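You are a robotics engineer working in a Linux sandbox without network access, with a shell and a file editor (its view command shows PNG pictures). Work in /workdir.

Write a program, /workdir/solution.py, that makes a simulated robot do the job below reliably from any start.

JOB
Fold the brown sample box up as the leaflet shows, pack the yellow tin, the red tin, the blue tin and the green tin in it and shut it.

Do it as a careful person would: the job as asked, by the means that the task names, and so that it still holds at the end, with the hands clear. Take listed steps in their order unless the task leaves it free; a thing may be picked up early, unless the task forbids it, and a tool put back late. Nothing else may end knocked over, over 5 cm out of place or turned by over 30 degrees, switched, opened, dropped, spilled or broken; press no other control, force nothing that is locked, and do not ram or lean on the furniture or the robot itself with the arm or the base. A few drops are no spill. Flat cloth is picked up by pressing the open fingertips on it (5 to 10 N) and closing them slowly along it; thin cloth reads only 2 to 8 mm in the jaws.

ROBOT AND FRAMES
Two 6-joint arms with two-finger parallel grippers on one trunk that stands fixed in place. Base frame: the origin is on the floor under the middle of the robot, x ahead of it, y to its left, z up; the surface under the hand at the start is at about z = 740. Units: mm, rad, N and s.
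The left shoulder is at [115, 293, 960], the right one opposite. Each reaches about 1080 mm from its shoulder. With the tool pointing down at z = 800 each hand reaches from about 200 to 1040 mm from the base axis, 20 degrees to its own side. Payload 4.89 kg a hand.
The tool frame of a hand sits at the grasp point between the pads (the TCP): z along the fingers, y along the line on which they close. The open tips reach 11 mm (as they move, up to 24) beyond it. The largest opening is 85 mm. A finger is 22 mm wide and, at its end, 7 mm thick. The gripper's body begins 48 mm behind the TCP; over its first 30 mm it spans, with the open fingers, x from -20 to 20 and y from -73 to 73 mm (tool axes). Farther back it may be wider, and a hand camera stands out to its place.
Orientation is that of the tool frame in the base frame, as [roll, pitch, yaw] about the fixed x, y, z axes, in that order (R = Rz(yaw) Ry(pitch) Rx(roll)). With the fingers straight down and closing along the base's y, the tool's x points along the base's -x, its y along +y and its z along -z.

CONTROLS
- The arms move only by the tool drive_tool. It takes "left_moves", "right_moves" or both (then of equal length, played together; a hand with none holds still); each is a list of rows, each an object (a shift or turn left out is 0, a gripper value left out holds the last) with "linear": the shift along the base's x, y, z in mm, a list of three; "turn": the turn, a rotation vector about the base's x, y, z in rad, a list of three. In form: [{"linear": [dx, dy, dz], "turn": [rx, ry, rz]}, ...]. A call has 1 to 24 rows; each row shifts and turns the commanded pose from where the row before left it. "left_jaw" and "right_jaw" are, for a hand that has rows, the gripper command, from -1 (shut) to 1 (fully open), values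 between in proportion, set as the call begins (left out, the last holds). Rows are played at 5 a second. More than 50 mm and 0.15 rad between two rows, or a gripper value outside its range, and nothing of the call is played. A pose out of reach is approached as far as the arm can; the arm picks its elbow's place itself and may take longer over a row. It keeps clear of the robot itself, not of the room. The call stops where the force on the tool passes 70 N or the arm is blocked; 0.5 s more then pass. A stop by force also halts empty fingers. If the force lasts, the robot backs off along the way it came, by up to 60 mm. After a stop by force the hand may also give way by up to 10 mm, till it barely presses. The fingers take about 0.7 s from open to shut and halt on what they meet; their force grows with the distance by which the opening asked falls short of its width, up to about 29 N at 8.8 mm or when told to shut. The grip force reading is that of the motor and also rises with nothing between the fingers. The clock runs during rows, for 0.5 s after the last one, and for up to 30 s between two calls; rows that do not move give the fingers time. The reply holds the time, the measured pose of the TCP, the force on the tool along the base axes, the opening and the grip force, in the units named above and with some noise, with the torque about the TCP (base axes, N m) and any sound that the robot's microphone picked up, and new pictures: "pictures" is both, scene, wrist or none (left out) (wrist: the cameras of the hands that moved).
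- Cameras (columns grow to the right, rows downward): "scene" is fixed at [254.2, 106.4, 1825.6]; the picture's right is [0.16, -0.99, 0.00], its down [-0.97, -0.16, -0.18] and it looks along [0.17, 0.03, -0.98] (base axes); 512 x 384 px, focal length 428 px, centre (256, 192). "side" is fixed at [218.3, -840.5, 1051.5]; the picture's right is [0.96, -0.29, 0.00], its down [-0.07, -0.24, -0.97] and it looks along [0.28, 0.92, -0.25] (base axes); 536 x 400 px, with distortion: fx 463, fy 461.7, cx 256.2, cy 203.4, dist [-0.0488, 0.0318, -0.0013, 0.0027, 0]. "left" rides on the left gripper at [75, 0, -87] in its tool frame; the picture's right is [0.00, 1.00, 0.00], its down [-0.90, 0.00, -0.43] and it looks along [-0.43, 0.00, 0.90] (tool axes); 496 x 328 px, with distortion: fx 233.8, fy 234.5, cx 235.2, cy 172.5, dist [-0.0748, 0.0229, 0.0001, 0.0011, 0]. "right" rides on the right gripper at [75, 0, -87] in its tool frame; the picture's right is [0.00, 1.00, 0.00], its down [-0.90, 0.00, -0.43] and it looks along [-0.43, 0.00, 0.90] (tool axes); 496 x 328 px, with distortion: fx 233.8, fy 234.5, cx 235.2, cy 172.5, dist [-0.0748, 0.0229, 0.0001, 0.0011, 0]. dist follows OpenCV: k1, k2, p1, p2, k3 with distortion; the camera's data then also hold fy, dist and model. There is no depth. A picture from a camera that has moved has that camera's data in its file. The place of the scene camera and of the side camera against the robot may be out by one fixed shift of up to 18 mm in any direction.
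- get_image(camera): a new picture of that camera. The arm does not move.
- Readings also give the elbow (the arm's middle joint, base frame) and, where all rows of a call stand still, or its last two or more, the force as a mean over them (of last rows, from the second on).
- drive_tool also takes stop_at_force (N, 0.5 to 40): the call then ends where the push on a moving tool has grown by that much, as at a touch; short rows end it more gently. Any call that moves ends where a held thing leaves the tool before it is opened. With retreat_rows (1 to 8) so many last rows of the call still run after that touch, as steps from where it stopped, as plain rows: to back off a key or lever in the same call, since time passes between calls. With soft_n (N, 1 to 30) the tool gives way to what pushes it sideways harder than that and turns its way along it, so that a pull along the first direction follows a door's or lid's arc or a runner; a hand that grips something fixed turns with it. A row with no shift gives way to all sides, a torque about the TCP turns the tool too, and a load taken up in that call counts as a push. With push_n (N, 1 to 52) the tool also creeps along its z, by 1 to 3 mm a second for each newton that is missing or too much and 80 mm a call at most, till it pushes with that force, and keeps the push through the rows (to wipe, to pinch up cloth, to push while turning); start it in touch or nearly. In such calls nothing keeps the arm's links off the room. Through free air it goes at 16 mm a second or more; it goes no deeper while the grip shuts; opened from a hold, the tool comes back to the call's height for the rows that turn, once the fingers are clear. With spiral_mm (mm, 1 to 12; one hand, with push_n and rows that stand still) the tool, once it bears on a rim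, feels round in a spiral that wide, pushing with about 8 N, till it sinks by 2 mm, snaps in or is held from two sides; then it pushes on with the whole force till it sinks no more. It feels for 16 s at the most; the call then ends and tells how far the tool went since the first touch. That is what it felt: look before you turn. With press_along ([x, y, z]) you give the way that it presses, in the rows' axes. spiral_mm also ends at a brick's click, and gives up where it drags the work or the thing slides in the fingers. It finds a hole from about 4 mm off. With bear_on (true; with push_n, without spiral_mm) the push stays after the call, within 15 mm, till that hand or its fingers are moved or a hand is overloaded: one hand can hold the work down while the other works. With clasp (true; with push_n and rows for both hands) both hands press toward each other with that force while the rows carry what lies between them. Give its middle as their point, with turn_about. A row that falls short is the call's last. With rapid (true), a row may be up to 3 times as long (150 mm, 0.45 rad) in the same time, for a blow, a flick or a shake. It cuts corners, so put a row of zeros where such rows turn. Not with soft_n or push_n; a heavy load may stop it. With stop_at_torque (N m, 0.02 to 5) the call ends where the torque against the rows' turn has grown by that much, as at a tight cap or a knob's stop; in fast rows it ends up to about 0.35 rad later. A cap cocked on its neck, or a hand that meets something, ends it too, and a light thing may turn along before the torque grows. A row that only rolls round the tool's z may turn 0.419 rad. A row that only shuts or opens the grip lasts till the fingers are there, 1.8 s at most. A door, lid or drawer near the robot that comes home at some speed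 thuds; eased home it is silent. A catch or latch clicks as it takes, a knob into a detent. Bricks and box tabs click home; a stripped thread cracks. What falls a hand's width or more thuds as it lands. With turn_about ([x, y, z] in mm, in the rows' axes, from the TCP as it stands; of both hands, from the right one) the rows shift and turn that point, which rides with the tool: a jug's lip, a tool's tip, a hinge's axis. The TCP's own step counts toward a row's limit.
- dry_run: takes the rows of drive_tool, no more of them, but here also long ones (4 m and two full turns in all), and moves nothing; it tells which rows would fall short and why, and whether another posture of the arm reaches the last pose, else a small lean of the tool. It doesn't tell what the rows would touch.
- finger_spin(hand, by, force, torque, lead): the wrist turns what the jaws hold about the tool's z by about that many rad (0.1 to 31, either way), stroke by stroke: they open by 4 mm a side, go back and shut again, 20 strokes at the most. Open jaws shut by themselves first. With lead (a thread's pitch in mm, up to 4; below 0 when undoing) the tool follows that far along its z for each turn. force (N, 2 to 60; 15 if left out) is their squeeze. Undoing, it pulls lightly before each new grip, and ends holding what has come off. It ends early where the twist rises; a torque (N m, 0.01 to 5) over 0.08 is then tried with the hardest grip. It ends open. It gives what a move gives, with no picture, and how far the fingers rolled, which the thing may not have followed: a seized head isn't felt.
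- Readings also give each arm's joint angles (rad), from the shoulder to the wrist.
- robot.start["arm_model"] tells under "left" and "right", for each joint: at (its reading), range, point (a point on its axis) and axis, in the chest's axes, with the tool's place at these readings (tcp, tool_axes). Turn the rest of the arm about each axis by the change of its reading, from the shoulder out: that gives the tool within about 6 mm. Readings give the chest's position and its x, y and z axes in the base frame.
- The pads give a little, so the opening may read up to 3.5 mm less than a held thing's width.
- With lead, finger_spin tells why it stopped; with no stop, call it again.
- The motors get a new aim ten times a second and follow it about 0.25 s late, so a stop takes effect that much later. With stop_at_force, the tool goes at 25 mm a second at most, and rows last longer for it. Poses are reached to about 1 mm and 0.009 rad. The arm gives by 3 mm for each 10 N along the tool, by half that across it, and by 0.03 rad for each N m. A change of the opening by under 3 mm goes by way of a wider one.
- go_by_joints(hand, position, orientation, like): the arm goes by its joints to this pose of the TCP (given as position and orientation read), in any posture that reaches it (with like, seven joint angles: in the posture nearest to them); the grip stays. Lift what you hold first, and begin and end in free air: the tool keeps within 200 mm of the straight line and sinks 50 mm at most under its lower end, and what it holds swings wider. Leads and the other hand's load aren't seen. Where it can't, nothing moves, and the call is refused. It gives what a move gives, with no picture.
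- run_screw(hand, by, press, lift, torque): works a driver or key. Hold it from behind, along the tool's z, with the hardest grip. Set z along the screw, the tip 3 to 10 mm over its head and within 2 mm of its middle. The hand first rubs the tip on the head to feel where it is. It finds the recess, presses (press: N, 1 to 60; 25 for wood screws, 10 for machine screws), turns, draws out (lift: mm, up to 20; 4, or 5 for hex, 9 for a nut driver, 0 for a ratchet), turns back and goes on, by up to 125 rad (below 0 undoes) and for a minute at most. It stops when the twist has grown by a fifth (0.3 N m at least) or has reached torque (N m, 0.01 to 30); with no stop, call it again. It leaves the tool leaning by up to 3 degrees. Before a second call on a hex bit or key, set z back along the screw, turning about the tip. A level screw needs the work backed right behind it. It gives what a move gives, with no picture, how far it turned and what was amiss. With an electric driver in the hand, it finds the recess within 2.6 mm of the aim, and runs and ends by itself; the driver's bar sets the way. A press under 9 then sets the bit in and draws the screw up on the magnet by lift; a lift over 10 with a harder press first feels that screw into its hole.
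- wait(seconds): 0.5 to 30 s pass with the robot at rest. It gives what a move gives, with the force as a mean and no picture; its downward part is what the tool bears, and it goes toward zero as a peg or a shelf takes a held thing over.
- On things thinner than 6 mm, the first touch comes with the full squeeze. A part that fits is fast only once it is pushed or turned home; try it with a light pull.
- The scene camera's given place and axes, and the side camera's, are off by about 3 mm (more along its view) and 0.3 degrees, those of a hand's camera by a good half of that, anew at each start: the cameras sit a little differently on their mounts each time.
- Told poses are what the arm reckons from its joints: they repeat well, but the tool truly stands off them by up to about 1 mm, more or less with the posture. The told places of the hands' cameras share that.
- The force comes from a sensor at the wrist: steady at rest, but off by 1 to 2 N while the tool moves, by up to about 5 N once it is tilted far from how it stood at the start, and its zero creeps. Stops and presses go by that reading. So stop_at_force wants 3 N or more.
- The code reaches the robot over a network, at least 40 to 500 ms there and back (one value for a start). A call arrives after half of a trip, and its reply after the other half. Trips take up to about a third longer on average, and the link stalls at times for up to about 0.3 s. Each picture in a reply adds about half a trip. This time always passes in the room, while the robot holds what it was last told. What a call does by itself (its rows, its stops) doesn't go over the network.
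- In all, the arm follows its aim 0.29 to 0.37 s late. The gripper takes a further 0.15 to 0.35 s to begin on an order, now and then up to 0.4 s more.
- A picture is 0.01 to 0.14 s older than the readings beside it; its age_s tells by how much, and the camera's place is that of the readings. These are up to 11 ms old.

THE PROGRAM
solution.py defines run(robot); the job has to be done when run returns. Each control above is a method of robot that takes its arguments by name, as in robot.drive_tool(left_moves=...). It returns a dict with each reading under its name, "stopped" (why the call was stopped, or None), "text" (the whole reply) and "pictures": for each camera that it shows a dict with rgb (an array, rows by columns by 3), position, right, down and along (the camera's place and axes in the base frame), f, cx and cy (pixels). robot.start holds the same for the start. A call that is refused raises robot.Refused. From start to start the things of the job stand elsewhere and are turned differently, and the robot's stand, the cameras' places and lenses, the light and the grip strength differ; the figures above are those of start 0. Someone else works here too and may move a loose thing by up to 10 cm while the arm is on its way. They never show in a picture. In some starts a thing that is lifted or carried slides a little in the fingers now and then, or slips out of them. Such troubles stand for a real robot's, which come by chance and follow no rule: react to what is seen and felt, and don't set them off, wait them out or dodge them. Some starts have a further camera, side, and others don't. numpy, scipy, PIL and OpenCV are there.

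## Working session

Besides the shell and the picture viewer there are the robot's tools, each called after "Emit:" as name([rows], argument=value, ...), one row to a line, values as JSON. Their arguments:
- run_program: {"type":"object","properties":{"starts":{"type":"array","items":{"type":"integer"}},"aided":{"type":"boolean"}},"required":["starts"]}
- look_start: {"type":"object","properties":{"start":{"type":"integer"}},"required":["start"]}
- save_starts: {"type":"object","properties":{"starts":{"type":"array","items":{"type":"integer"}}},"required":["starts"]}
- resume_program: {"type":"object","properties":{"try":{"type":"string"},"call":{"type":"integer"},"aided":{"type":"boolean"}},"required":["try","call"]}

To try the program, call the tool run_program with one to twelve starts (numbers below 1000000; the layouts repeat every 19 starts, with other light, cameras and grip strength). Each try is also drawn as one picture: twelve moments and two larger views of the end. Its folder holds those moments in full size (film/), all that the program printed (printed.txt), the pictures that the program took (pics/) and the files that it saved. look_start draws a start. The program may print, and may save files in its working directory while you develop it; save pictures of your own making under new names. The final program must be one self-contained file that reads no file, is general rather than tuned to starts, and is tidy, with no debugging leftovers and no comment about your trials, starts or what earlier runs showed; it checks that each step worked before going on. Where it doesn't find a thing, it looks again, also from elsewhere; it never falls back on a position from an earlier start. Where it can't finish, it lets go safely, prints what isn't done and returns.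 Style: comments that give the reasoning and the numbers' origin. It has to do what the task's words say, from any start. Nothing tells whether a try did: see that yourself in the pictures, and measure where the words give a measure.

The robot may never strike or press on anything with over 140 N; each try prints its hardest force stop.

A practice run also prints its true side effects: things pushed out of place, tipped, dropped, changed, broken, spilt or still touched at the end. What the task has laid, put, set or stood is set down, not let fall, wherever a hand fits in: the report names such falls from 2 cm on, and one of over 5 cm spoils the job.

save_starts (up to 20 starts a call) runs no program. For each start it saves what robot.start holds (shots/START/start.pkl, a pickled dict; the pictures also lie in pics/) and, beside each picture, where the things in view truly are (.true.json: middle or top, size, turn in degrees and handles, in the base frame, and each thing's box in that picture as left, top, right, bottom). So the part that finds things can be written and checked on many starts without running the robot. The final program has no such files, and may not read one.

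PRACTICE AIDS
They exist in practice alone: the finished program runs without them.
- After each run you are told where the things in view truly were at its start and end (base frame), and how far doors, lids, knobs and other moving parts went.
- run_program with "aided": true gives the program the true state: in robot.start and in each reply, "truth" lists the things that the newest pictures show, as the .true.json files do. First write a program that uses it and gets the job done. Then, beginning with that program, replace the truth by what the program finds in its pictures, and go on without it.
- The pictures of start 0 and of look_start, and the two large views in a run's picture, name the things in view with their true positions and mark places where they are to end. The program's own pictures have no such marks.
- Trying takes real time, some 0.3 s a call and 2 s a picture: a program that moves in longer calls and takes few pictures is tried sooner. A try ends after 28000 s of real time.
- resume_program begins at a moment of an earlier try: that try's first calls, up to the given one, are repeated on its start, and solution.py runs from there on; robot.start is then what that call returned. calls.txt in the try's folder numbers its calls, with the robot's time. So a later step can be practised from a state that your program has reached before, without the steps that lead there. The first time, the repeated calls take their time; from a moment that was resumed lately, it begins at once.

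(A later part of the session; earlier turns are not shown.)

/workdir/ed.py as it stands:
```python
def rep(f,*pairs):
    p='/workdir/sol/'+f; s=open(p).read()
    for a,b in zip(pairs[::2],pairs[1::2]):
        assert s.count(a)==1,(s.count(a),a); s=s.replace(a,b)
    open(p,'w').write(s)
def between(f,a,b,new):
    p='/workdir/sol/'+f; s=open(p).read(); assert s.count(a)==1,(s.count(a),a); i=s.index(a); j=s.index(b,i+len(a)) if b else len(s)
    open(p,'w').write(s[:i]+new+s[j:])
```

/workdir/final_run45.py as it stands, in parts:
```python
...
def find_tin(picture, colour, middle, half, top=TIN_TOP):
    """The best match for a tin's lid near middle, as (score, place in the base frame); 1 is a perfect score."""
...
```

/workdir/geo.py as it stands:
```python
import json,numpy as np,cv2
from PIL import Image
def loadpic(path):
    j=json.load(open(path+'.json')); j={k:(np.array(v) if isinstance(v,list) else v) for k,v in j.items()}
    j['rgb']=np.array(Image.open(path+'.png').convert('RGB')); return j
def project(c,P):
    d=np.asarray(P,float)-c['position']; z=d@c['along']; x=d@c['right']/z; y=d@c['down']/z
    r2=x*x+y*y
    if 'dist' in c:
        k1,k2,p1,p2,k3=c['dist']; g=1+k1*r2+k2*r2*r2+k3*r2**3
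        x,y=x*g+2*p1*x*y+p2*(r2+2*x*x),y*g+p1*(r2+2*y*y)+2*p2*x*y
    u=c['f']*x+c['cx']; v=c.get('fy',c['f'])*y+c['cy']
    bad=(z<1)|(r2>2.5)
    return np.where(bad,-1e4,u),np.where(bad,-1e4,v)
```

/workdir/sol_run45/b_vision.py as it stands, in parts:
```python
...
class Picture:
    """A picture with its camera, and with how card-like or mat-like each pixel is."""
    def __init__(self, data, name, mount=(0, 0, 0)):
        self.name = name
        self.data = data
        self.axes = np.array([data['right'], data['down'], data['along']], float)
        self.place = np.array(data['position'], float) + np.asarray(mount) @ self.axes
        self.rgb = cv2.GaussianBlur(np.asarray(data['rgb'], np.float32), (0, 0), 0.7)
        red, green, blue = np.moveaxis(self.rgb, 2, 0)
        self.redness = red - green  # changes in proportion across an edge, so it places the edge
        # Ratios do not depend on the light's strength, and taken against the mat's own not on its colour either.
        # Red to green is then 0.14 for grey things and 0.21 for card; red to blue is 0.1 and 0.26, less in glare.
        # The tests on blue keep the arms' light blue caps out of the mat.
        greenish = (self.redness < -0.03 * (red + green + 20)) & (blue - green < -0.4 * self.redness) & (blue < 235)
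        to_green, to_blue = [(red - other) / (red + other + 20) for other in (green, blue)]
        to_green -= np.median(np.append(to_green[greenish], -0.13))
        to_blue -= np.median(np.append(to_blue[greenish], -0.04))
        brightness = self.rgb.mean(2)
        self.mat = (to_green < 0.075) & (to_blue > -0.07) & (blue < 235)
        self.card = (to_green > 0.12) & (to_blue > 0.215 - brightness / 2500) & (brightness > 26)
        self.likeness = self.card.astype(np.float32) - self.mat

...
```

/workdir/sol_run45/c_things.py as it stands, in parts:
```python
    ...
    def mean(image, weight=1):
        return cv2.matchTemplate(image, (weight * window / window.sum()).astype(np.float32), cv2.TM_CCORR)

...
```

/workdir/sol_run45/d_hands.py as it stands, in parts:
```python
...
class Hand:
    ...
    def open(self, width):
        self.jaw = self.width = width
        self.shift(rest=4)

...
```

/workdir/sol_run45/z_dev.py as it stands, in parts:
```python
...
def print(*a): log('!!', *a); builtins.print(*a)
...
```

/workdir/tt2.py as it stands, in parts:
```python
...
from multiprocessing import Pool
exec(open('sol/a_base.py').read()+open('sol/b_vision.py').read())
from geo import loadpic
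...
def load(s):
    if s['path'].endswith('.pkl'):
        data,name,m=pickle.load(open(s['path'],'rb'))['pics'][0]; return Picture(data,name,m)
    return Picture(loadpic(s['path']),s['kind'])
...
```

Emit:
save_starts(starts=[320,321,322,323,324,325,326,327,328,329,330,331,332,333,334,335,336,337,338,339])

```text
shots/320: start.pkl, pics/000_scene.true.json, pics/000_right.true.json, pics/000_left.true.json, pics/000_side.true.json
shots/321: start.pkl, pics/000_scene.true.json, pics/000_right.true.json, pics/000_left.true.json, pics/000_side.true.json
shots/322: start.pkl, pics/000_scene.true.json, pics/000_right.true.json, pics/000_left.true.json, pics/000_side.true.json
shots/323: start.pkl, pics/000_scene.true.json, pics/000_right.true.json, pics/000_left.true.json, pics/000_side.true.json
shots/324: start.pkl, pics/000_scene.true.json, pics/000_right.true.json, pics/000_left.true.json, pics/000_side.true.json
shots/325: start.pkl, pics/000_scene.true.json, pics/000_right.true.json, pics/000_left.true.json, pics/000_side.true.json
shots/326: start.pkl, pics/000_scene.true.json, pics/000_right.true.json, pics/000_left.true.json, pics/000_side.true.json
shots/327: start.pkl, pics/000_scene.true.json, pics/000_right.true.json, pics/000_left.true.json, pics/000_side.true.json
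shots/328: start.pkl, pics/000_scene.true.json, pics/000_right.true.json, pics/000_left.true.json, pics/000_side.true.json
shots/329: start.pkl, pics/000_scene.true.json, pics/000_right.true.json, pics/000_left.true.json, pics/000_side.true.json
shots/330: start.pkl, pics/000_scene.true.json, pics/000_right.true.json, pics/000_left.true.json, pics/000_side.true.json
shots/331: start.pkl, pics/000_scene.true.json, pics/000_right.true.json, pics/000_left.true.json, pics/000_side.true.json
shots/332: start.pkl, pics/000_scene.true.json, pics/000_right.true.json, pics/000_left.true.json, pics/000_side.true.json
shots/333: start.pkl, pics/000_scene.true.json, pics/000_right.true.json, pics/000_left.true.json, pics/000_side.true.json
shots/334: start.pkl, pics/000_scene.true.json, pics/000_right.true.json, pics/000_left.true.json, pics/000_side.true.json
shots/335: start.pkl, pics/000_scene.true.json, pics/000_right.true.json, pics/000_left.true.json, pics/000_side.true.json
shots/336: start.pkl, pics/000_scene.true.json, pics/000_right.true.json, pics/000_left.true.json, pics/000_side.true.json
shots/337: start.pkl, pics/000_scene.true.json, pics/000_right.true.json, pics/000_left.true.json, pics/000_side.true.json
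shots/338: start.pkl, pics/000_scene.true.json, pics/000_right.true.json, pics/000_left.true.json, pics/000_side.true.json
shots/339: start.pkl, pics/000_scene.true.json, pics/000_right.true.json, pics/000_left.true.json, pics/000_side.true.json
```

Emit:
save_starts(starts=[340,341,342,343,344,345,346,347,348,349,350,351,352,353,354,355,356,357,358,359])

```text
shots/340: start.pkl, pics/000_scene.true.json, pics/000_right.true.json, pics/000_left.true.json, pics/000_side.true.json
shots/341: start.pkl, pics/000_scene.true.json, pics/000_right.true.json, pics/000_left.true.json, pics/000_side.true.json
shots/342: start.pkl, pics/000_scene.true.json, pics/000_right.true.json, pics/000_left.true.json, pics/000_side.true.json
shots/343: start.pkl, pics/000_scene.true.json, pics/000_right.true.json, pics/000_left.true.json, pics/000_side.true.json
shots/344: start.pkl, pics/000_scene.true.json, pics/000_right.true.json, pics/000_left.true.json, pics/000_side.true.json
shots/345: start.pkl, pics/000_scene.true.json, pics/000_right.true.json, pics/000_left.true.json, pics/000_side.true.json
shots/346: start.pkl, pics/000_scene.true.json, pics/000_right.true.json, pics/000_left.true.json, pics/000_side.true.json
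shots/347: start.pkl, pics/000_scene.true.json, pics/000_right.true.json, pics/000_left.true.json, pics/000_side.true.json
shots/348: start.pkl, pics/000_scene.true.json, pics/000_right.true.json, pics/000_left.true.json, pics/000_side.true.json
shots/349: start.pkl, pics/000_scene.true.json, pics/000_right.true.json, pics/000_left.true.json, pics/000_side.true.json
shots/350: start.pkl, pics/000_scene.true.json, pics/000_right.true.json, pics/000_left.true.json, pics/000_side.true.json
shots/351: start.pkl, pics/000_scene.true.json, pics/000_right.true.json, pics/000_left.true.json, pics/000_side.true.json
shots/352: start.pkl, pics/000_scene.true.json, pics/000_right.true.json, pics/000_left.true.json, pics/000_side.true.json
shots/353: start.pkl, pics/000_scene.true.json, pics/000_right.true.json, pics/000_left.true.json, pics/000_side.true.json
shots/354: start.pkl, pics/000_scene.true.json, pics/000_right.true.json, pics/000_left.true.json, pics/000_side.true.json
shots/355: start.pkl, pics/000_scene.true.json, pics/000_right.true.json, pics/000_left.true.json, pics/000_side.true.json
shots/356: start.pkl, pics/000_scene.true.json, pics/000_right.true.json, pics/000_left.true.json, pics/000_side.true.json
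shots/357: start.pkl, pics/000_scene.true.json, pics/000_right.true.json, pics/000_left.true.json, pics/000_side.true.json
shots/358: start.pkl, pics/000_scene.true.json, pics/000_right.true.json, pics/000_left.true.json, pics/000_side.true.json
shots/359: start.pkl, pics/000_scene.true.json, pics/000_right.true.json, pics/000_left.true.json, pics/000_side.true.json
```

Emit:
save_starts(starts=[360,361,362,363,364,365,366,367,368,369,370,371,372,373,374,375,376,377,378,379])

```text
shots/360: start.pkl, pics/000_scene.true.json, pics/000_right.true.json, pics/000_left.true.json, pics/000_side.true.json
shots/361: start.pkl, pics/000_scene.true.json, pics/000_right.true.json, pics/000_left.true.json, pics/000_side.true.json
shots/362: start.pkl, pics/000_scene.true.json, pics/000_right.true.json, pics/000_left.true.json, pics/000_side.true.json
shots/363: start.pkl, pics/000_scene.true.json, pics/000_right.true.json, pics/000_left.true.json, pics/000_side.true.json
shots/364: start.pkl, pics/000_scene.true.json, pics/000_right.true.json, pics/000_left.true.json, pics/000_side.true.json
shots/365: start.pkl, pics/000_scene.true.json, pics/000_right.true.json, pics/000_left.true.json, pics/000_side.true.json
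shots/366: start.pkl, pics/000_scene.true.json, pics/000_right.true.json, pics/000_left.true.json, pics/000_side.true.json
shots/367: start.pkl, pics/000_scene.true.json, pics/000_right.true.json, pics/000_left.true.json, pics/000_side.true.json
shots/368: start.pkl, pics/000_scene.true.json, pics/000_right.true.json, pics/000_left.true.json, pics/000_side.true.json
shots/369: start.pkl, pics/000_scene.true.json, pics/000_right.true.json, pics/000_left.true.json, pics/000_side.true.json
shots/370: start.pkl, pics/000_scene.true.json, pics/000_right.true.json, pics/000_left.true.json, pics/000_side.true.json
shots/371: start.pkl, pics/000_scene.true.json, pics/000_right.true.json, pics/000_left.true.json, pics/000_side.true.json
shots/372: start.pkl, pics/000_scene.true.json, pics/000_right.true.json, pics/000_left.true.json, pics/000_side.true.json
shots/373: start.pkl, pics/000_scene.true.json, pics/000_right.true.json, pics/000_left.true.json, pics/000_side.true.json
shots/374: start.pkl, pics/000_scene.true.json, pics/000_right.true.json, pics/000_left.true.json, pics/000_side.true.json
shots/375: start.pkl, pics/000_scene.true.json, pics/000_right.true.json, pics/000_left.true.json, pics/000_side.true.json
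shots/376: start.pkl, pics/000_scene.true.json, pics/000_right.true.json, pics/000_left.true.json, pics/000_side.true.json
shots/377: start.pkl, pics/000_scene.true.json, pics/000_right.true.json, pics/000_left.true.json, pics/000_side.true.json
shots/378: start.pkl, pics/000_scene.true.json, pics/000_right.true.json, pics/000_left.true.json, pics/000_side.true.json
shots/379: start.pkl, pics/000_scene.true.json, pics/000_right.true.json, pics/000_left.true.json, pics/000_side.true.json
```

Emit:
save_starts(starts=[380,381,382,383,384,385,386,387,388,389,390,391,392,393,394,395,396,397,398,399])

```text
shots/380: start.pkl, pics/000_scene.true.json, pics/000_right.true.json, pics/000_left.true.json, pics/000_side.true.json
shots/381: start.pkl, pics/000_scene.true.json, pics/000_right.true.json, pics/000_left.true.json, pics/000_side.true.json
shots/382: start.pkl, pics/000_scene.true.json, pics/000_right.true.json, pics/000_left.true.json, pics/000_side.true.json
shots/383: start.pkl, pics/000_scene.true.json, pics/000_right.true.json, pics/000_left.true.json, pics/000_side.true.json
shots/384: start.pkl, pics/000_scene.true.json, pics/000_right.true.json, pics/000_left.true.json, pics/000_side.true.json
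shots/385: start.pkl, pics/000_scene.true.json, pics/000_right.true.json, pics/000_left.true.json, pics/000_side.true.json
shots/386: start.pkl, pics/000_scene.true.json, pics/000_right.true.json, pics/000_left.true.json, pics/000_side.true.json
shots/387: start.pkl, pics/000_scene.true.json, pics/000_right.true.json, pics/000_left.true.json, pics/000_side.true.json
shots/388: start.pkl, pics/000_scene.true.json, pics/000_right.true.json, pics/000_left.true.json, pics/000_side.true.json
shots/389: start.pkl, pics/000_scene.true.json, pics/000_right.true.json, pics/000_left.true.json, pics/000_side.true.json
shots/390: start.pkl, pics/000_scene.true.json, pics/000_right.true.json, pics/000_left.true.json, pics/000_side.true.json
shots/391: start.pkl, pics/000_scene.true.json, pics/000_right.true.json, pics/000_left.true.json, pics/000_side.true.json
shots/392: start.pkl, pics/000_scene.true.json, pics/000_right.true.json, pics/000_left.true.json, pics/000_side.true.json
shots/393: start.pkl, pics/000_scene.true.json, pics/000_right.true.json, pics/000_left.true.json, pics/000_side.true.json
shots/394: start.pkl, pics/000_scene.true.json, pics/000_right.true.json, pics/000_left.true.json, pics/000_side.true.json
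shots/395: start.pkl, pics/000_scene.true.json, pics/000_right.true.json, pics/000_left.true.json, pics/000_side.true.json
shots/396: start.pkl, pics/000_scene.true.json, pics/000_right.true.json, pics/000_left.true.json, pics/000_side.true.json
shots/397: start.pkl, pics/000_scene.true.json, pics/000_right.true.json, pics/000_left.true.json, pics/000_side.true.json
shots/398: start.pkl, pics/000_scene.true.json, pics/000_right.true.json, pics/000_left.true.json, pics/000_side.true.json
shots/399: start.pkl, pics/000_scene.true.json, pics/000_right.true.json, pics/000_left.true.json, pics/000_side.true.json
```

```bash
cd /workdir && cat > tcam.py <<'E'
import glob,pickle,numpy as np,cv2
R={}
for s in range(300,400):
    st=pickle.load(open(f'shots/{s}/start.pkl','rb'))
    for cam in('scene','left','right'):
        im=np.asarray(st['pictures'][cam]['rgb'],np.float32); g=im.mean(2)
        m=im.reshape(-1,3).mean(0)
        lap=cv2.Laplacian(g,cv2.CV_32F)
        R[s,cam]=(g.mean(),(im.max(2)>250).mean()*100,m[0]/m[1],m[2]/m[1],np.median(np.abs(lap)),np.percentile(np.abs(cv2.Sobel(cv2.GaussianBlur(g,(0,0),.7),cv2.CV_32F,1,0)),99.5)/g.mean(),g.std()/g.mean())
names='mean sat% r/g b/g noise sharp contrast'.split()
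for cam in('scene','left','right'):
    K=[k for k in R if k[1]==cam]; A=np.array([R[k] for k in K])
    print(cam)
    for j,n in enumerate(names):
        o=np.argsort(A[:,j]); f=lambda i:'%d:%.3g'%(K[i][0],A[i,j])
        print('  %-8s'%n,*map(f,o[:4]),'| med %.3g |'%np.median(A[:,j]),*map(f,o[-4:]))
E
python tcam.py
```

```text
scene
  mean     372:78.4 355:82.2 322:83.8 373:85.2 | med 104 | 324:132 305:135 384:135 349:136
  sat%     322:0 338:0 355:0 373:0 | med 0.601 | 329:9.03 305:10.6 384:12 349:14.9
  r/g      323:0.923 345:0.934 394:0.934 318:0.95 | med 1.03 | 397:1.1 399:1.1 303:1.11 321:1.15
  b/g      399:0.793 392:0.796 303:0.796 371:0.809 | med 0.87 | 323:0.944 354:0.945 382:0.956 332:0.959
  noise    379:2.67 377:2.67 394:2.67 371:2.67 | med 4.33 | 323:7 350:7 324:7 368:7
  sharp    349:2.12 317:2.24 324:2.29 333:2.38 | med 3 | 382:3.61 379:3.63 300:3.64 335:3.68
  contrast 324:0.386 320:0.39 347:0.396 317:0.399 | med 0.467 | 336:0.535 379:0.536 340:0.539 306:0.569
left
  mean     330:79.8 308:80.1 389:82.7 312:83.3 | med 102 | 388:120 322:122 364:123 374:123
  sat%     302:0 311:0 312:0 316:0 | med 1.11 | 366:8.51 322:8.68 329:8.92 326:10.3
  r/g      378:0.951 353:0.966 345:0.984 339:0.989 | med 1.07 | 329:1.14 392:1.15 399:1.17 356:1.2
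  b/g      315:0.762 330:0.786 303:0.789 326:0.79 | med 0.849 | 339:0.91 393:0.91 344:0.918 354:1.02
  noise    361:2 372:2 392:2 360:2 | med 3.33 | 353:5.33 336:5.67 308:5.67 346:5.67
  sharp    372:1.86 321:1.92 358:1.99 365:2.01 | med 2.78 | 389:3.49 379:3.52 386:3.54 348:3.56
  contrast 321:0.384 391:0.407 333:0.416 334:0.423 | med 0.475 | 362:0.565 308:0.568 386:0.574 326:0.578
right
  mean     311:84.6 361:85.5 327:90.5 369:90.7 | med 116 | 329:143 331:156 381:158 374:164
  sat%     300:0 303:0 306:0 304:0 | med 0.123 | 331:18.9 326:19.6 329:20.7 374:27.1
  r/g      354:0.926 353:0.947 316:0.951 330:0.958 | med 1.04 | 343:1.13 307:1.15 308:1.15 351:1.15
  b/g      302:0.734 386:0.755 305:0.759 303:0.759 | med 0.816 | 337:0.9 318:0.906 382:0.912 354:0.953
  noise    361:2 316:2 387:2 364:2 | med 3.67 | 305:6.33 380:6.33 357:6.33 338:6.67
  sharp    374:1.8 319:1.84 381:1.88 387:1.9 | med 2.48 | 312:3.09 341:3.22 301:3.24 369:3.45
  contrast 381:0.347 374:0.351 331:0.359 317:0.359 | med 0.421 | 301:0.5 369:0.509 311:0.516 306:0.518
```

```bash
cd /workdir && python - <<'E'
import glob,numpy as np,cv2
from PIL import Image
fs=sorted(glob.glob('runs/045_start223/pics/*_left.png'))
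print([(f.split('/')[-1][:3],int(np.asarray(Image.open(f).convert('RGB')).mean())) for f in fs])
ims=[cv2.imread(f) for f in ['runs/045_start223/pics/000_left.png','runs/045_start223/pics/000_right.png','shots/374/pics/000_right.png','shots/329/pics/000_right.png','shots/354/pics/000_left.png','shots/356/pics/000_left.png']]
ims=[cv2.resize(i,(496,328)) for i in ims]
cv2.imwrite('v/a.png',np.vstack([np.hstack(ims[:3]),np.hstack(ims[3:])]))
E
```

```text
[('000', 42), ('003', 46), ('006', 50), ('010', 54), ('076', 49), ('080', 41), ('100', 42), ('106', 43), ('111', 41), ('123', 39), ('133', 39), ('154', 36), ('166', 36), ('192', 40), ('194', 39), ('198', 39), ('206', 39), ('209', 38), ('229', 40), ('261', 44), ('265', 46), ('269', 45), ('288', 42), ('341', 43), ('347', 38), ('349', 47), ('353', 27), ('355', 40), ('357', 42), ('361', 32), ('363', 39), ('367', 35), ('370', 32), ('373', 43), ('375', 42), ('379', 34), ('381', 35), ('385', 31), ('388', 32), ('391', 36), ('393', 40), ('397', 35), ('399', 42), ('403', 32), ('406', 32), ('409', 36), ('411', 39), ('415', 33), ('417', 36), ('421', 33), ('424', 35), ('427', 37), ('429', 39)]
```

View /workdir/v/a.png

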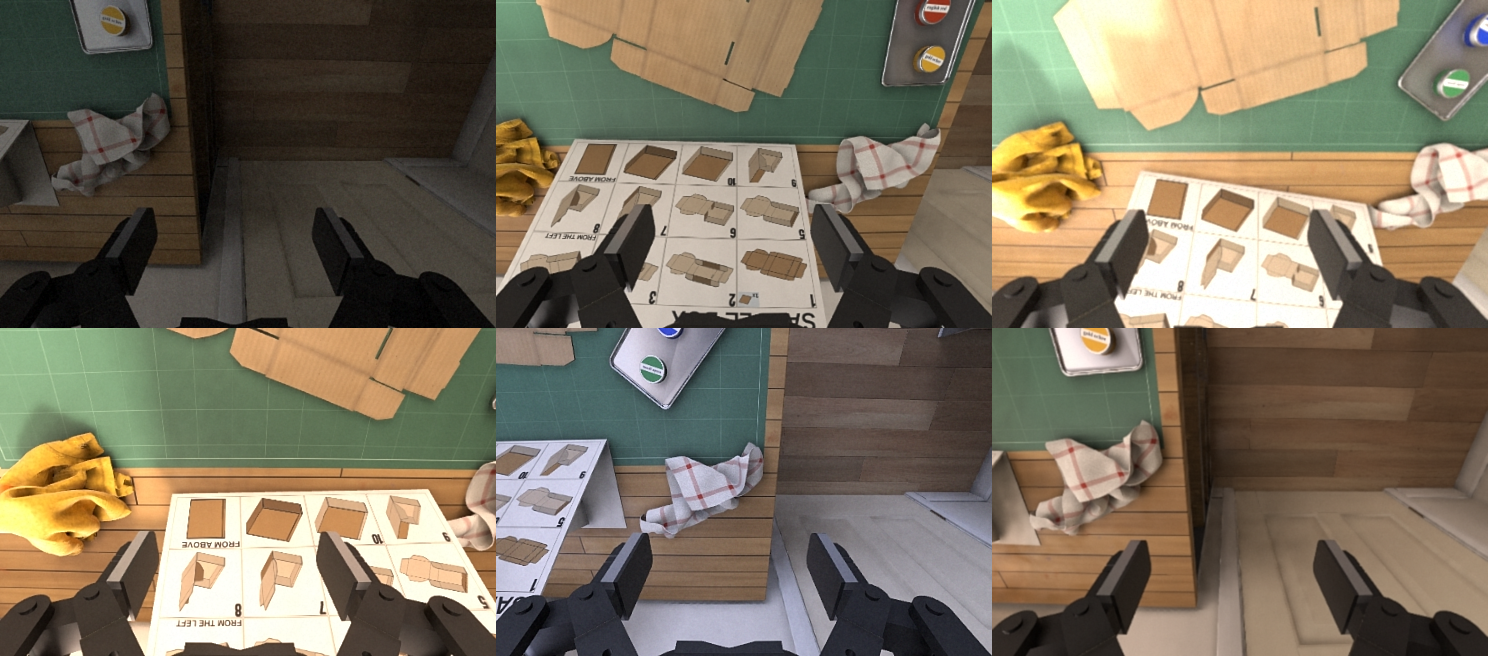

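```bash
cd /workdir && python - <<'E'
from ed import rep
rep('sol/b_vision.py',"""        self.rgb = cv2.GaussianBlur(np.asarray(data['rgb'], np.float32), (0, 0), 0.7)
""","""        self.rgb = cv2.GaussianBlur(np.asarray(data['rgb'], np.float32), (0, 0), 0.7)
        self.rgb *= max(1.0, 70 / (self.rgb.mean() + 1))  # in a dim picture, shaded card would count as black
""")
E
./mk final && cat > tdark.py <<'E'
import numpy as np,cv2,solution as N,final_run45 as O
from geo import loadpic
rows=[]
for n in ('080','154','192','353','385','415'):
    d=loadpic(f'runs/045_start223/pics/{n}_left')
    r=[]
    for M in (O,N):
        p=M.Picture(d,'left'); m=np.zeros(p.mat.shape+(3,),np.uint8); m[p.mat]=(0,140,0); m[p.card]=(60,140,230); r.append(m)
    rows.append(np.vstack([np.clip(p.rgb[...,::-1],0,255).astype(np.uint8)]+r))
cv2.imwrite('v/a.png',cv2.resize(np.hstack(rows),None,fx=.6,fy=.6,interpolation=cv2.INTER_AREA))
E
python tdark.py
```

```text
1325 solution.pyTraceback (most recent call last):
  File "<stdin>", line 2, in <module>
  File "/workdir/ed.py", line 2, in rep
    p='/workdir/sol/'+f; s=open(p).read()
                           ~~~~^^^
FileNotFoundError: [Errno 2] No such file or directory: '/workdir/sol/sol/b_vision.py'
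```

View /workdir/v/a.png

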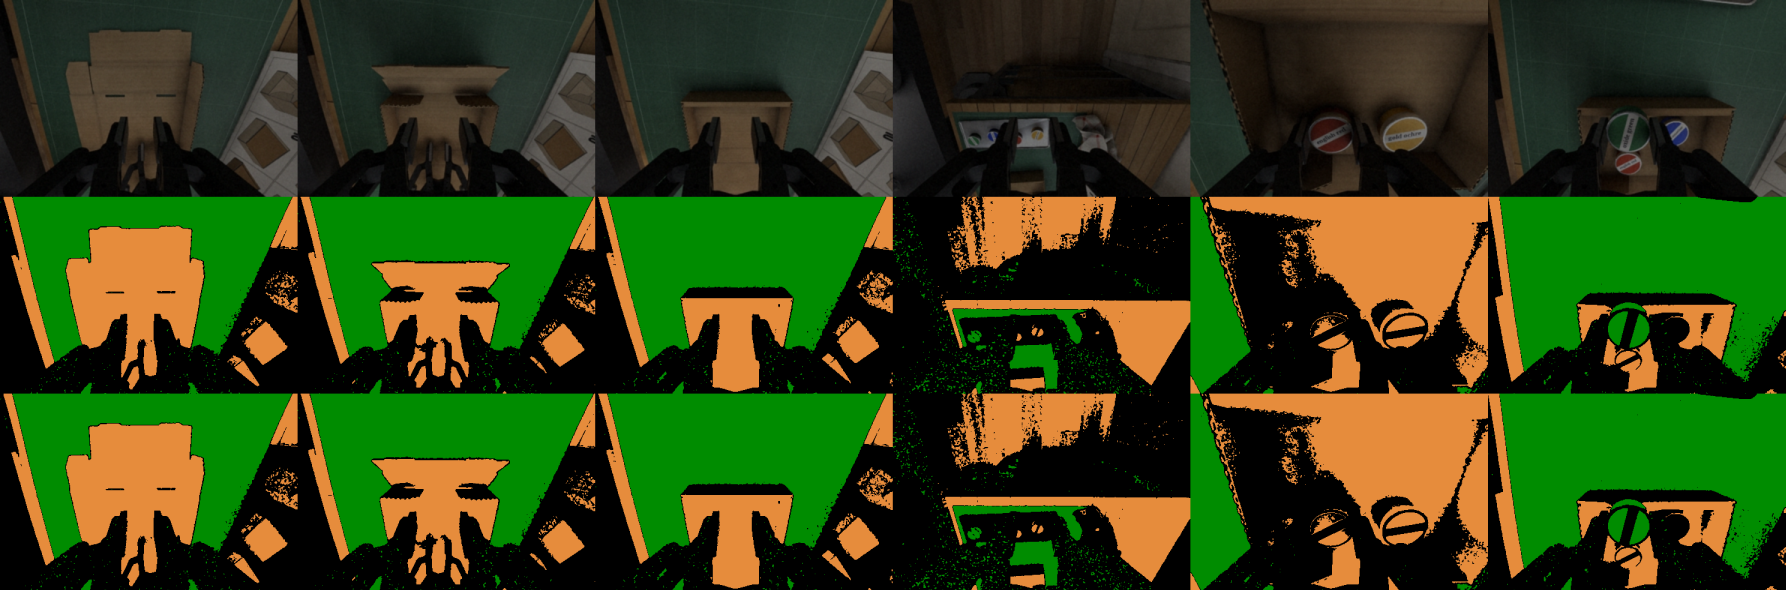

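```bash
cd /workdir && python - <<'E'
from ed import rep
rep('b_vision.py',"""        self.rgb = cv2.GaussianBlur(np.asarray(data['rgb'], np.float32), (0, 0), 0.7)
""","""        self.rgb = cv2.GaussianBlur(np.asarray(data['rgb'], np.float32), (0, 0), 0.7)
        self.rgb *= max(1.0, 70 / (self.rgb.mean() + 1))  # in a dim picture, shaded card would count as black
""")
E
./mk final && python tdark.py
```

```text
1326 solution.py
```

View /workdir/v/a.png

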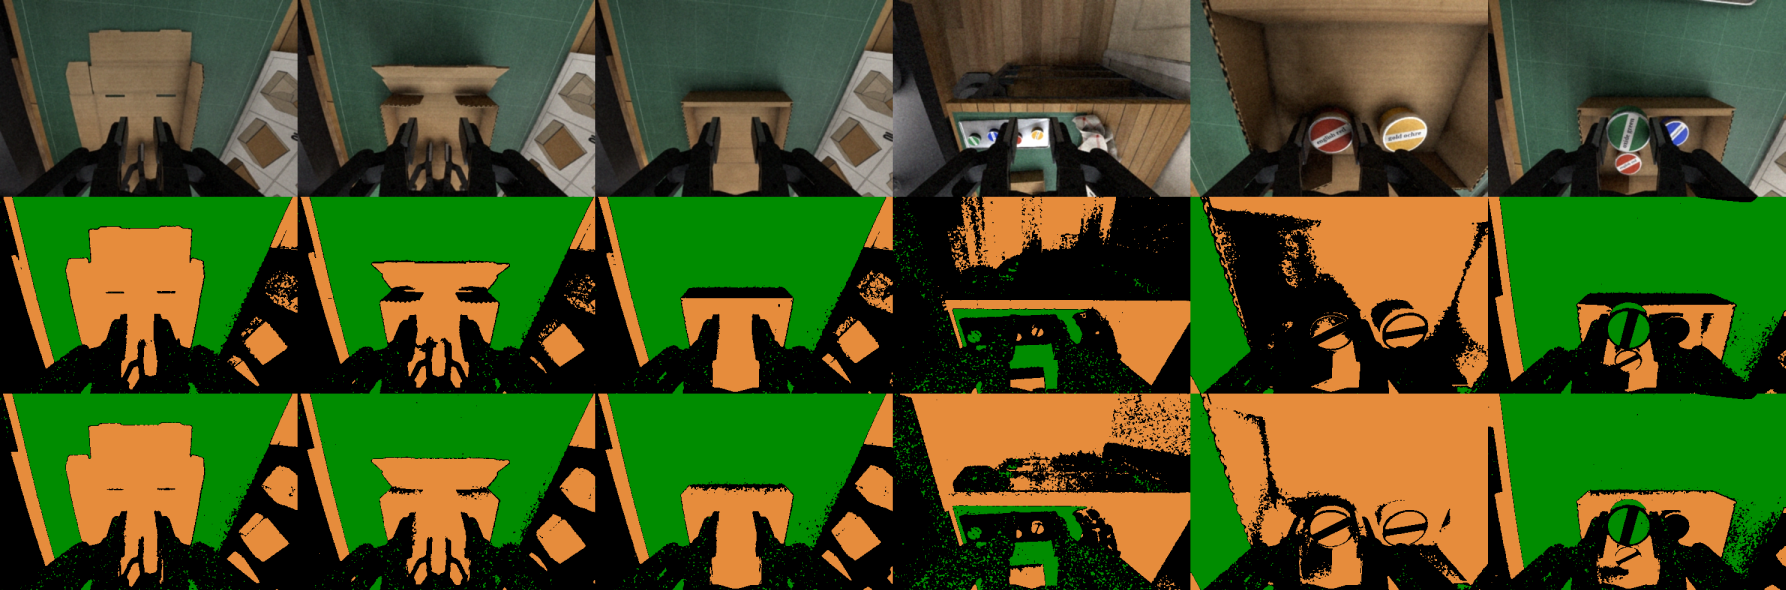

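```bash
cd /workdir && cat > tdark2.py <<'E'
import glob,numpy as np,solution as N,final_run45 as O
from geo import loadpic
for f in sorted(glob.glob('runs/045_start223/pics/*_left.png')):
    n=int(f.split('/')[-1][:3])
    if not 350<n<425: continue
    d=loadpic(f[:-4]); mid=d['position']+d['along']*(d['position'][2]-763)/-d['along'][2]
    o=[]
    for c in N.TIN_HUES:
        a,b=[M.find_tin(M.Picture(d,'left'),c,mid,150) for M in (O,N)]
        o.append('%s %.2f>%.2f%s'%(c[0],a[0],b[0],'*' if np.linalg.norm(a[1]-b[1])>2.5 and max(a[0],b[0])>.55 else ' '))
    print(n,*o)
E
python tdark2.py; NEAR=20 python mock.py 0 2>&1 | tail -3; diff solution.py final_run45.py
```

```text
353 y 0.93>0.94  r 0.53>0.50  b 0.75>0.80  g 0.37>0.46 
355 y 0.95>0.95  r 0.94>0.94  b 0.50>0.49  g 0.32>0.41 
357 y 0.93>0.94  r 0.93>0.94  b 0.18>0.21  g 0.25>0.36 
361 y 0.52>0.56* r 0.00>0.04  b 0.00>0.04  g 0.28>0.34 
363 y 0.48>0.52  r 0.00>0.03  b 0.00>0.00  g 0.26>0.33 
367 y 0.92>0.92  r 0.00>0.02  b 0.00>0.03  g 0.35>0.41 
370 y 0.91>0.92  r 0.01>0.04  b 0.00>0.05  g 0.31>0.38 
373 y 0.42>0.40  r 0.96>0.96  b 0.95>0.95  g 0.45>0.47 
375 y 0.39>0.38  r 0.92>0.93  b 0.91>0.92  g 0.41>0.44 
379 y 0.36>0.41  r 0.55>0.56* b 0.00>0.02  g 0.31>0.33 
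381 y 0.74>0.77  r 0.48>0.47  b 0.00>0.00  g 0.29>0.30 
385 y 0.89>0.90  r 0.85>0.89  b 0.00>0.02  g 0.33>0.39 
388 y 0.94>0.94  r 0.90>0.91  b 0.00>0.01  g 0.29>0.35 
391 y 0.42>0.43  r 0.02>0.02  b 0.95>0.96  g 0.89>0.94 
393 y 0.39>0.38  r 0.01>0.03  b 0.92>0.93  g 0.86>0.91 
397 y 0.72>0.72  r 0.00>0.06  b 0.57>0.57  g 0.29>0.35 
399 y 0.34>0.43  r 0.54>0.55  b 0.47>0.49  g 0.28>0.32 
403 y 0.94>0.94  r 0.00>0.03  b 0.83>0.89  g 0.30>0.33 
406 y 0.95>0.95  r 0.33>0.42  b 0.93>0.94  g 0.30>0.38 
409 y 0.48>0.45  r 0.03>0.05  b 0.04>0.05  g 0.88>0.93 
411 y 0.42>0.44  r 0.02>0.03  b 0.03>0.04  g 0.82>0.90 
415 y 0.40>0.43  r 0.93>0.94  b 0.77>0.78  g 0.61>0.58 
417 y 0.39>0.38  r 0.01>0.02  b 0.96>0.96  g 0.41>0.54 
421 y 0.42>0.37  r 0.91>0.92  b 0.92>0.92  g 0.36>0.79*
424 y 0.37>0.43  r 0.91>0.92  b 0.94>0.94  g 0.78>0.89 
0 (468 -100 -7) first 1 -> (468 -100 -7) m25 -> (460 -90 5) m25 t724 calls 274 pics 46 {} {'far back ear in': (4, 'w3', 'cam', 'fold_ear'), 'far wing in': (5, 'cam', 'w2', 'fold'), 'flap in': (19, 'cam', 'w3', 'fold')}
146d145
<         self.rgb *= max(1.0, 70 / (self.rgb.mean() + 1))  # in a dim picture, shaded card would count as black
```

Emit:
run_program(starts=[374,329,349,354,356,321,372,323,381,303,306,319])

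```text
start 374: the program ran to its end; ended at 878 s after 406 calls; force stops 0; side effects: none; picture: runs/051_start374/film.png
truly, at the start (base frame, mm): brown sample box middle [496.0, -197.0, 741.0], turned -164.0 degrees; yellow tin middle [410.0, 172.0, 754.0], turned -139.0 degrees; brown sample box inside top [496.0, -199.0, 743.0], turned -164.0 degrees; red tin middle [478.0, 152.0, 754.0], turned -125.0 degrees; blue tin middle [531.0, 105.0, 754.0], turned -111.0 degrees; green tin middle [599.0, 85.0, 754.0], turned -97.0 degrees; brown sample box left back ear middle [628.0, -255.0, 741.0], turned to 0.0 degrees (shut 90.0, open 0.0); brown sample box left side middle [602.0, -166.0, 741.0], turned to 0.0 degrees (shut 90.0, open 0.0); sample box leaflet middle [877.0, -208.0, 873.0], turned -100.0 degrees; brown sample box left lid wing middle [644.0, -345.0, 741.0], turned to 0.0 degrees (shut 90.0, open 0.0); brown sample box back wall middle [522.0, -287.0, 741.0], turned to -0.0 degrees (shut 90.0, open 0.0); brown sample box lid middle [547.0, -371.0, 741.0], turned to -0.0 degrees (shut 90.0, open 0.0); brown sample box left front ear middle [575.0, -75.0, 741.0], turned to -0.0 degrees (shut 90.0, open 0.0); checked towel middle [776.0, 143.0, 760.0], its own corners [[819.0, 24.0, 741.0], [868.0, 79.0, 741.0], [669.0, 241.0, 743.0], [787.0, 135.0, 785.0]], 22% lying open; brown sample box lid flap middle [571.0, -451.0, 741.0], turned to 0.0 degrees (shut 90.0, open 0.0); brown sample box front wall middle [469.0, -108.0, 741.0], turned to -0.0 degrees (shut 90.0, open 0.0)
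truly, at the end (base frame, mm): brown sample box middle [487.0, -134.0, 741.0], turned -173.0 degrees; yellow tin middle [524.0, -157.0, 753.0], turned 174.0 degrees; brown sample box inside top [488.0, -136.0, 743.0], turned -173.0 degrees; red tin middle [458.0, -166.0, 753.0], turned -176.0 degrees; blue tin middle [517.0, -107.0, 753.0], turned -165.0 degrees; green tin middle [452.0, -115.0, 753.0], turned -148.0 degrees; sample tray middle [505.0, 129.0, 744.0], turned -119.0 degrees; brown sample box wall top middle [479.0, -68.0, 790.0], turned to 89.0 degrees (shut 90.0, open 0.0); brown sample box right back ear middle [436.0, -207.0, 766.0], turned to 89.4 degrees (shut 90.0, open 0.0); brown sample box back wall middle [496.0, -204.0, 766.0], turned to 87.3 degrees (shut 90.0, open 0.0); brown sample box front wall middle [479.0, -65.0, 766.0], turned to 89.4 degrees (shut 90.0, open 0.0); brown sample box left front ear middle [536.0, -62.0, 765.0], turned to 89.6 degrees (shut 90.0, open 0.0); brown sample box inner wall middle [480.0, -72.0, 766.0], turned to 90.2 degrees (shut 90.0, open 0.0); brown sample box lid flap middle [480.0, -77.0, 773.0], turned to 88.0 degrees (shut 90.0, open 0.0); brown sample box right front ear middle [422.0, -76.0, 766.0], turned to 89.6 degrees (shut 90.0, open 0.0); brown sample box left back ear middle [554.0, -192.0, 765.0], turned to 89.4 degrees (shut 90.0, open 0.0)
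truly, parts that move: brown sample box left back ear turns from 90 (shut) to 0 (open) degrees: 0 at the start, -10.2 to 157.7 on the way, 89.4 at the end; brown sample box left side turns from 90 (shut) to 0 (open) degrees: 0 at the start, 0 to 139.4 on the way, 90.2 at the end; brown sample box left lid wing turns from 90 (shut) to 0 (open) degrees: 0 at the start, 0 to 172 on the way, 97.2 at the end; brown sample box back wall turns from 90 (shut) to 0 (open) degrees: -0 at the start, -0.6 to 90.5 on the way, 87.3 at the end; brown sample box lid turns from 90 (shut) to 0 (open) degrees: -0 at the start, -0.3 to 91.4 on the way, 91.4 at the end; brown sample box left front ear turns from 90 (shut) to 0 (open) degrees: -0 at the start, -10.2 to 161.1 on the way, 89.6 at the end; brown sample box lid flap turns from 90 (shut) to 0 (open) degrees: 0 at the start, 0 to 113.1 on the way, 88 at the end; brown sample box front wall turns from 90 (shut) to 0 (open) degrees: -0 at the start, -0.1 to 90.6 on the way, 89.4 at the end
The box is folded, packed and shut.

start 329: the program ran to its end; ended at 709 s after 315 calls; force stops 0; side effects: none; picture: runs/051_start329/film.png
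truly, at the start (base frame, mm): brown sample box middle [482.0, -109.0, 741.0], turned 161.0 degrees; yellow tin middle [391.0, 212.0, 754.0], turned -123.0 degrees; brown sample box inside top [481.0, -111.0, 743.0], turned 161.0 degrees; red tin middle [461.0, 212.0, 754.0], turned -109.0 degrees; blue tin middle [525.0, 181.0, 754.0], turned -95.0 degrees; green tin middle [596.0, 181.0, 754.0], turned -81.0 degrees; sample box leaflet middle [849.0, -145.0, 873.0], turned -89.0 degrees; brown sample box left back ear middle [557.0, -232.0, 741.0], turned to 0.0 degrees (shut 90.0, open 0.0); brown sample box left side middle [586.0, -144.0, 741.0], turned to 0.0 degrees (shut 90.0, open 0.0); brown sample box left lid wing middle [518.0, -315.0, 741.0], turned to 0.0 degrees (shut 90.0, open 0.0); brown sample box left front ear middle [617.0, -54.0, 741.0], turned to -0.0 degrees (shut 90.0, open 0.0); brown sample box back wall middle [452.0, -197.0, 741.0], turned to -0.0 degrees (shut 90.0, open 0.0); yellow t-shirt middle [761.0, -530.0, 775.0], its own corners (two of the hem, then the upper outer ends) [[842.0, -535.0, 742.0], [766.0, -553.0, 741.0], [745.0, -432.0, 741.0], [822.0, -603.0, 743.0]], the middle of its top edge [669.0, -477.0, 742.0], 17% lying open; brown sample box lid middle [424.0, -281.0, 741.0], turned to 0.0 degrees (shut 90.0, open 0.0); brown sample box front wall middle [511.0, -21.0, 741.0], turned to -0.0 degrees (shut 90.0, open 0.0); brown sample box lid flap middle [397.0, -360.0, 741.0], turned to 0.0 degrees (shut 90.0, open 0.0)
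truly, at the end (base frame, mm): brown sample box middle [517.0, -154.0, 785.0], turned -170.0 degrees; yellow tin middle [391.0, 212.0, 754.0], turned -123.0 degrees; brown sample box inside top [517.0, -156.0, 785.0], turned -170.0 degrees; red tin middle [461.0, 212.0, 754.0], turned -109.0 degrees; blue tin middle [525.0, 181.0, 754.0], turned -95.0 degrees; green tin middle [596.0, 181.0, 754.0], turned -81.0 degrees; brown sample box right lid wing middle [467.0, -334.0, 759.0], turned to 97.5 degrees (shut 90.0, open 0.0); brown sample box lid flap middle [557.0, -390.0, 758.0], turned to 59.1 degrees (shut 90.0, open 0.0); sample tray middle [493.0, 196.0, 744.0], turned -103.0 degrees; brown sample box lid middle [545.0, -317.0, 742.0], turned to 0.0 degrees (shut 90.0, open 0.0); brown sample box right back ear middle [469.0, -230.0, 762.0], turned to 88.4 degrees (shut 90.0, open 0.0); brown sample box left lid wing middle [624.0, -307.0, 759.0], turned to 97.6 degrees (shut 90.0, open 0.0); brown sample box right side middle [434.0, -183.0, 804.0], turned to 89.1 degrees (shut 90.0, open 0.0); brown sample box front wall middle [510.0, -115.0, 847.0], turned to 89.4 degrees (shut 90.0, open 0.0); brown sample box back wall middle [530.0, -231.0, 741.0], turned to 38.8 degrees (shut 90.0, open 0.0); brown sample box inner wall middle [511.0, -121.0, 843.0], turned to 91.9 degrees (shut 90.0, open 0.0)
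truly, parts that move: brown sample box left back ear turns from 90 (shut) to 0 (open) degrees: 0 at the start, -13.7 to 158.1 on the way, 88.3 at the end; brown sample box left side turns from 90 (shut) to 0 (open) degrees: 0 at the start, 0 to 141.1 on the way, 90 at the end; brown sample box left lid wing turns from 90 (shut) to 0 (open) degrees: 0 at the start, 0 to 172 on the way, 97.6 at the end; brown sample box left front ear turns from 90 (shut) to 0 (open) degrees: -0 at the start, -13.7 to 160.8 on the way, 89.6 at the end; brown sample box back wall turns from 90 (shut) to 0 (open) degrees: -0 at the start, -0.9 to 90.6 on the way, 38.8 at the end; brown sample box lid turns from 90 (shut) to 0 (open) degrees: 0 at the start, -0.2 to 0.2 on the way, 0 at the end; brown sample box front wall turns from 90 (shut) to 0 (open) degrees: -0 at the start, -0.1 to 90.5 on the way, 89.4 at the end; brown sample box lid flap turns from 90 (shut) to 0 (open) degrees: 0 at the start, 0 to 112.8 on the way, 59.1 at the end
Trying to set the tray down: out of reach
Trying to set the tray down: out of reach
Trying to set the tray down: out of reach
Trying to set the tray down: out of reach
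Not done: set the tray down; pack the yellow tin; pack the red tin; pack the blue tin; pack the green tin; shut the lid.

start 349: the program ran to its end; ended at 840 s after 391 calls; force stops 0; side effects: none; picture: runs/051_start349/film.png
truly, at the start (base frame, mm): brown sample box middle [417.0, -208.0, 741.0], turned 152.0 degrees; yellow tin middle [373.0, 172.0, 754.0], turned -122.0 degrees; brown sample box inside top [416.0, -209.0, 743.0], turned 152.0 degrees; red tin middle [444.0, 174.0, 754.0], turned -108.0 degrees; blue tin middle [508.0, 144.0, 754.0], turned -94.0 degrees; green tin middle [579.0, 145.0, 754.0], turned -80.0 degrees; sample tray middle [476.0, 159.0, 744.0], turned -102.0 degrees; brown sample box left front ear middle [559.0, -175.0, 741.0], turned to -0.0 degrees (shut 90.0, open 0.0); sample box leaflet middle [846.0, -217.0, 873.0], turned -108.0 degrees; brown sample box left side middle [515.0, -259.0, 741.0], turned to -0.0 degrees (shut 90.0, open 0.0); checked towel middle [776.0, 143.0, 760.0], its own corners [[819.0, 24.0, 741.0], [868.0, 79.0, 741.0], [669.0, 241.0, 743.0], [787.0, 135.0, 785.0]], 22% lying open; brown sample box front wall middle [460.0, -125.0, 741.0], turned to -0.0 degrees (shut 90.0, open 0.0); brown sample box wall top middle [473.0, -101.0, 741.0], turned to -0.0 degrees (shut 90.0, open 0.0); brown sample box left back ear middle [472.0, -341.0, 741.0], turned to 0.0 degrees (shut 90.0, open 0.0); brown sample box inner wall middle [486.0, -77.0, 741.0], turned to -0.0 degrees (shut 90.0, open 0.0); brown sample box back wall middle [374.0, -290.0, 741.0], turned to -0.0 degrees (shut 90.0, open 0.0)
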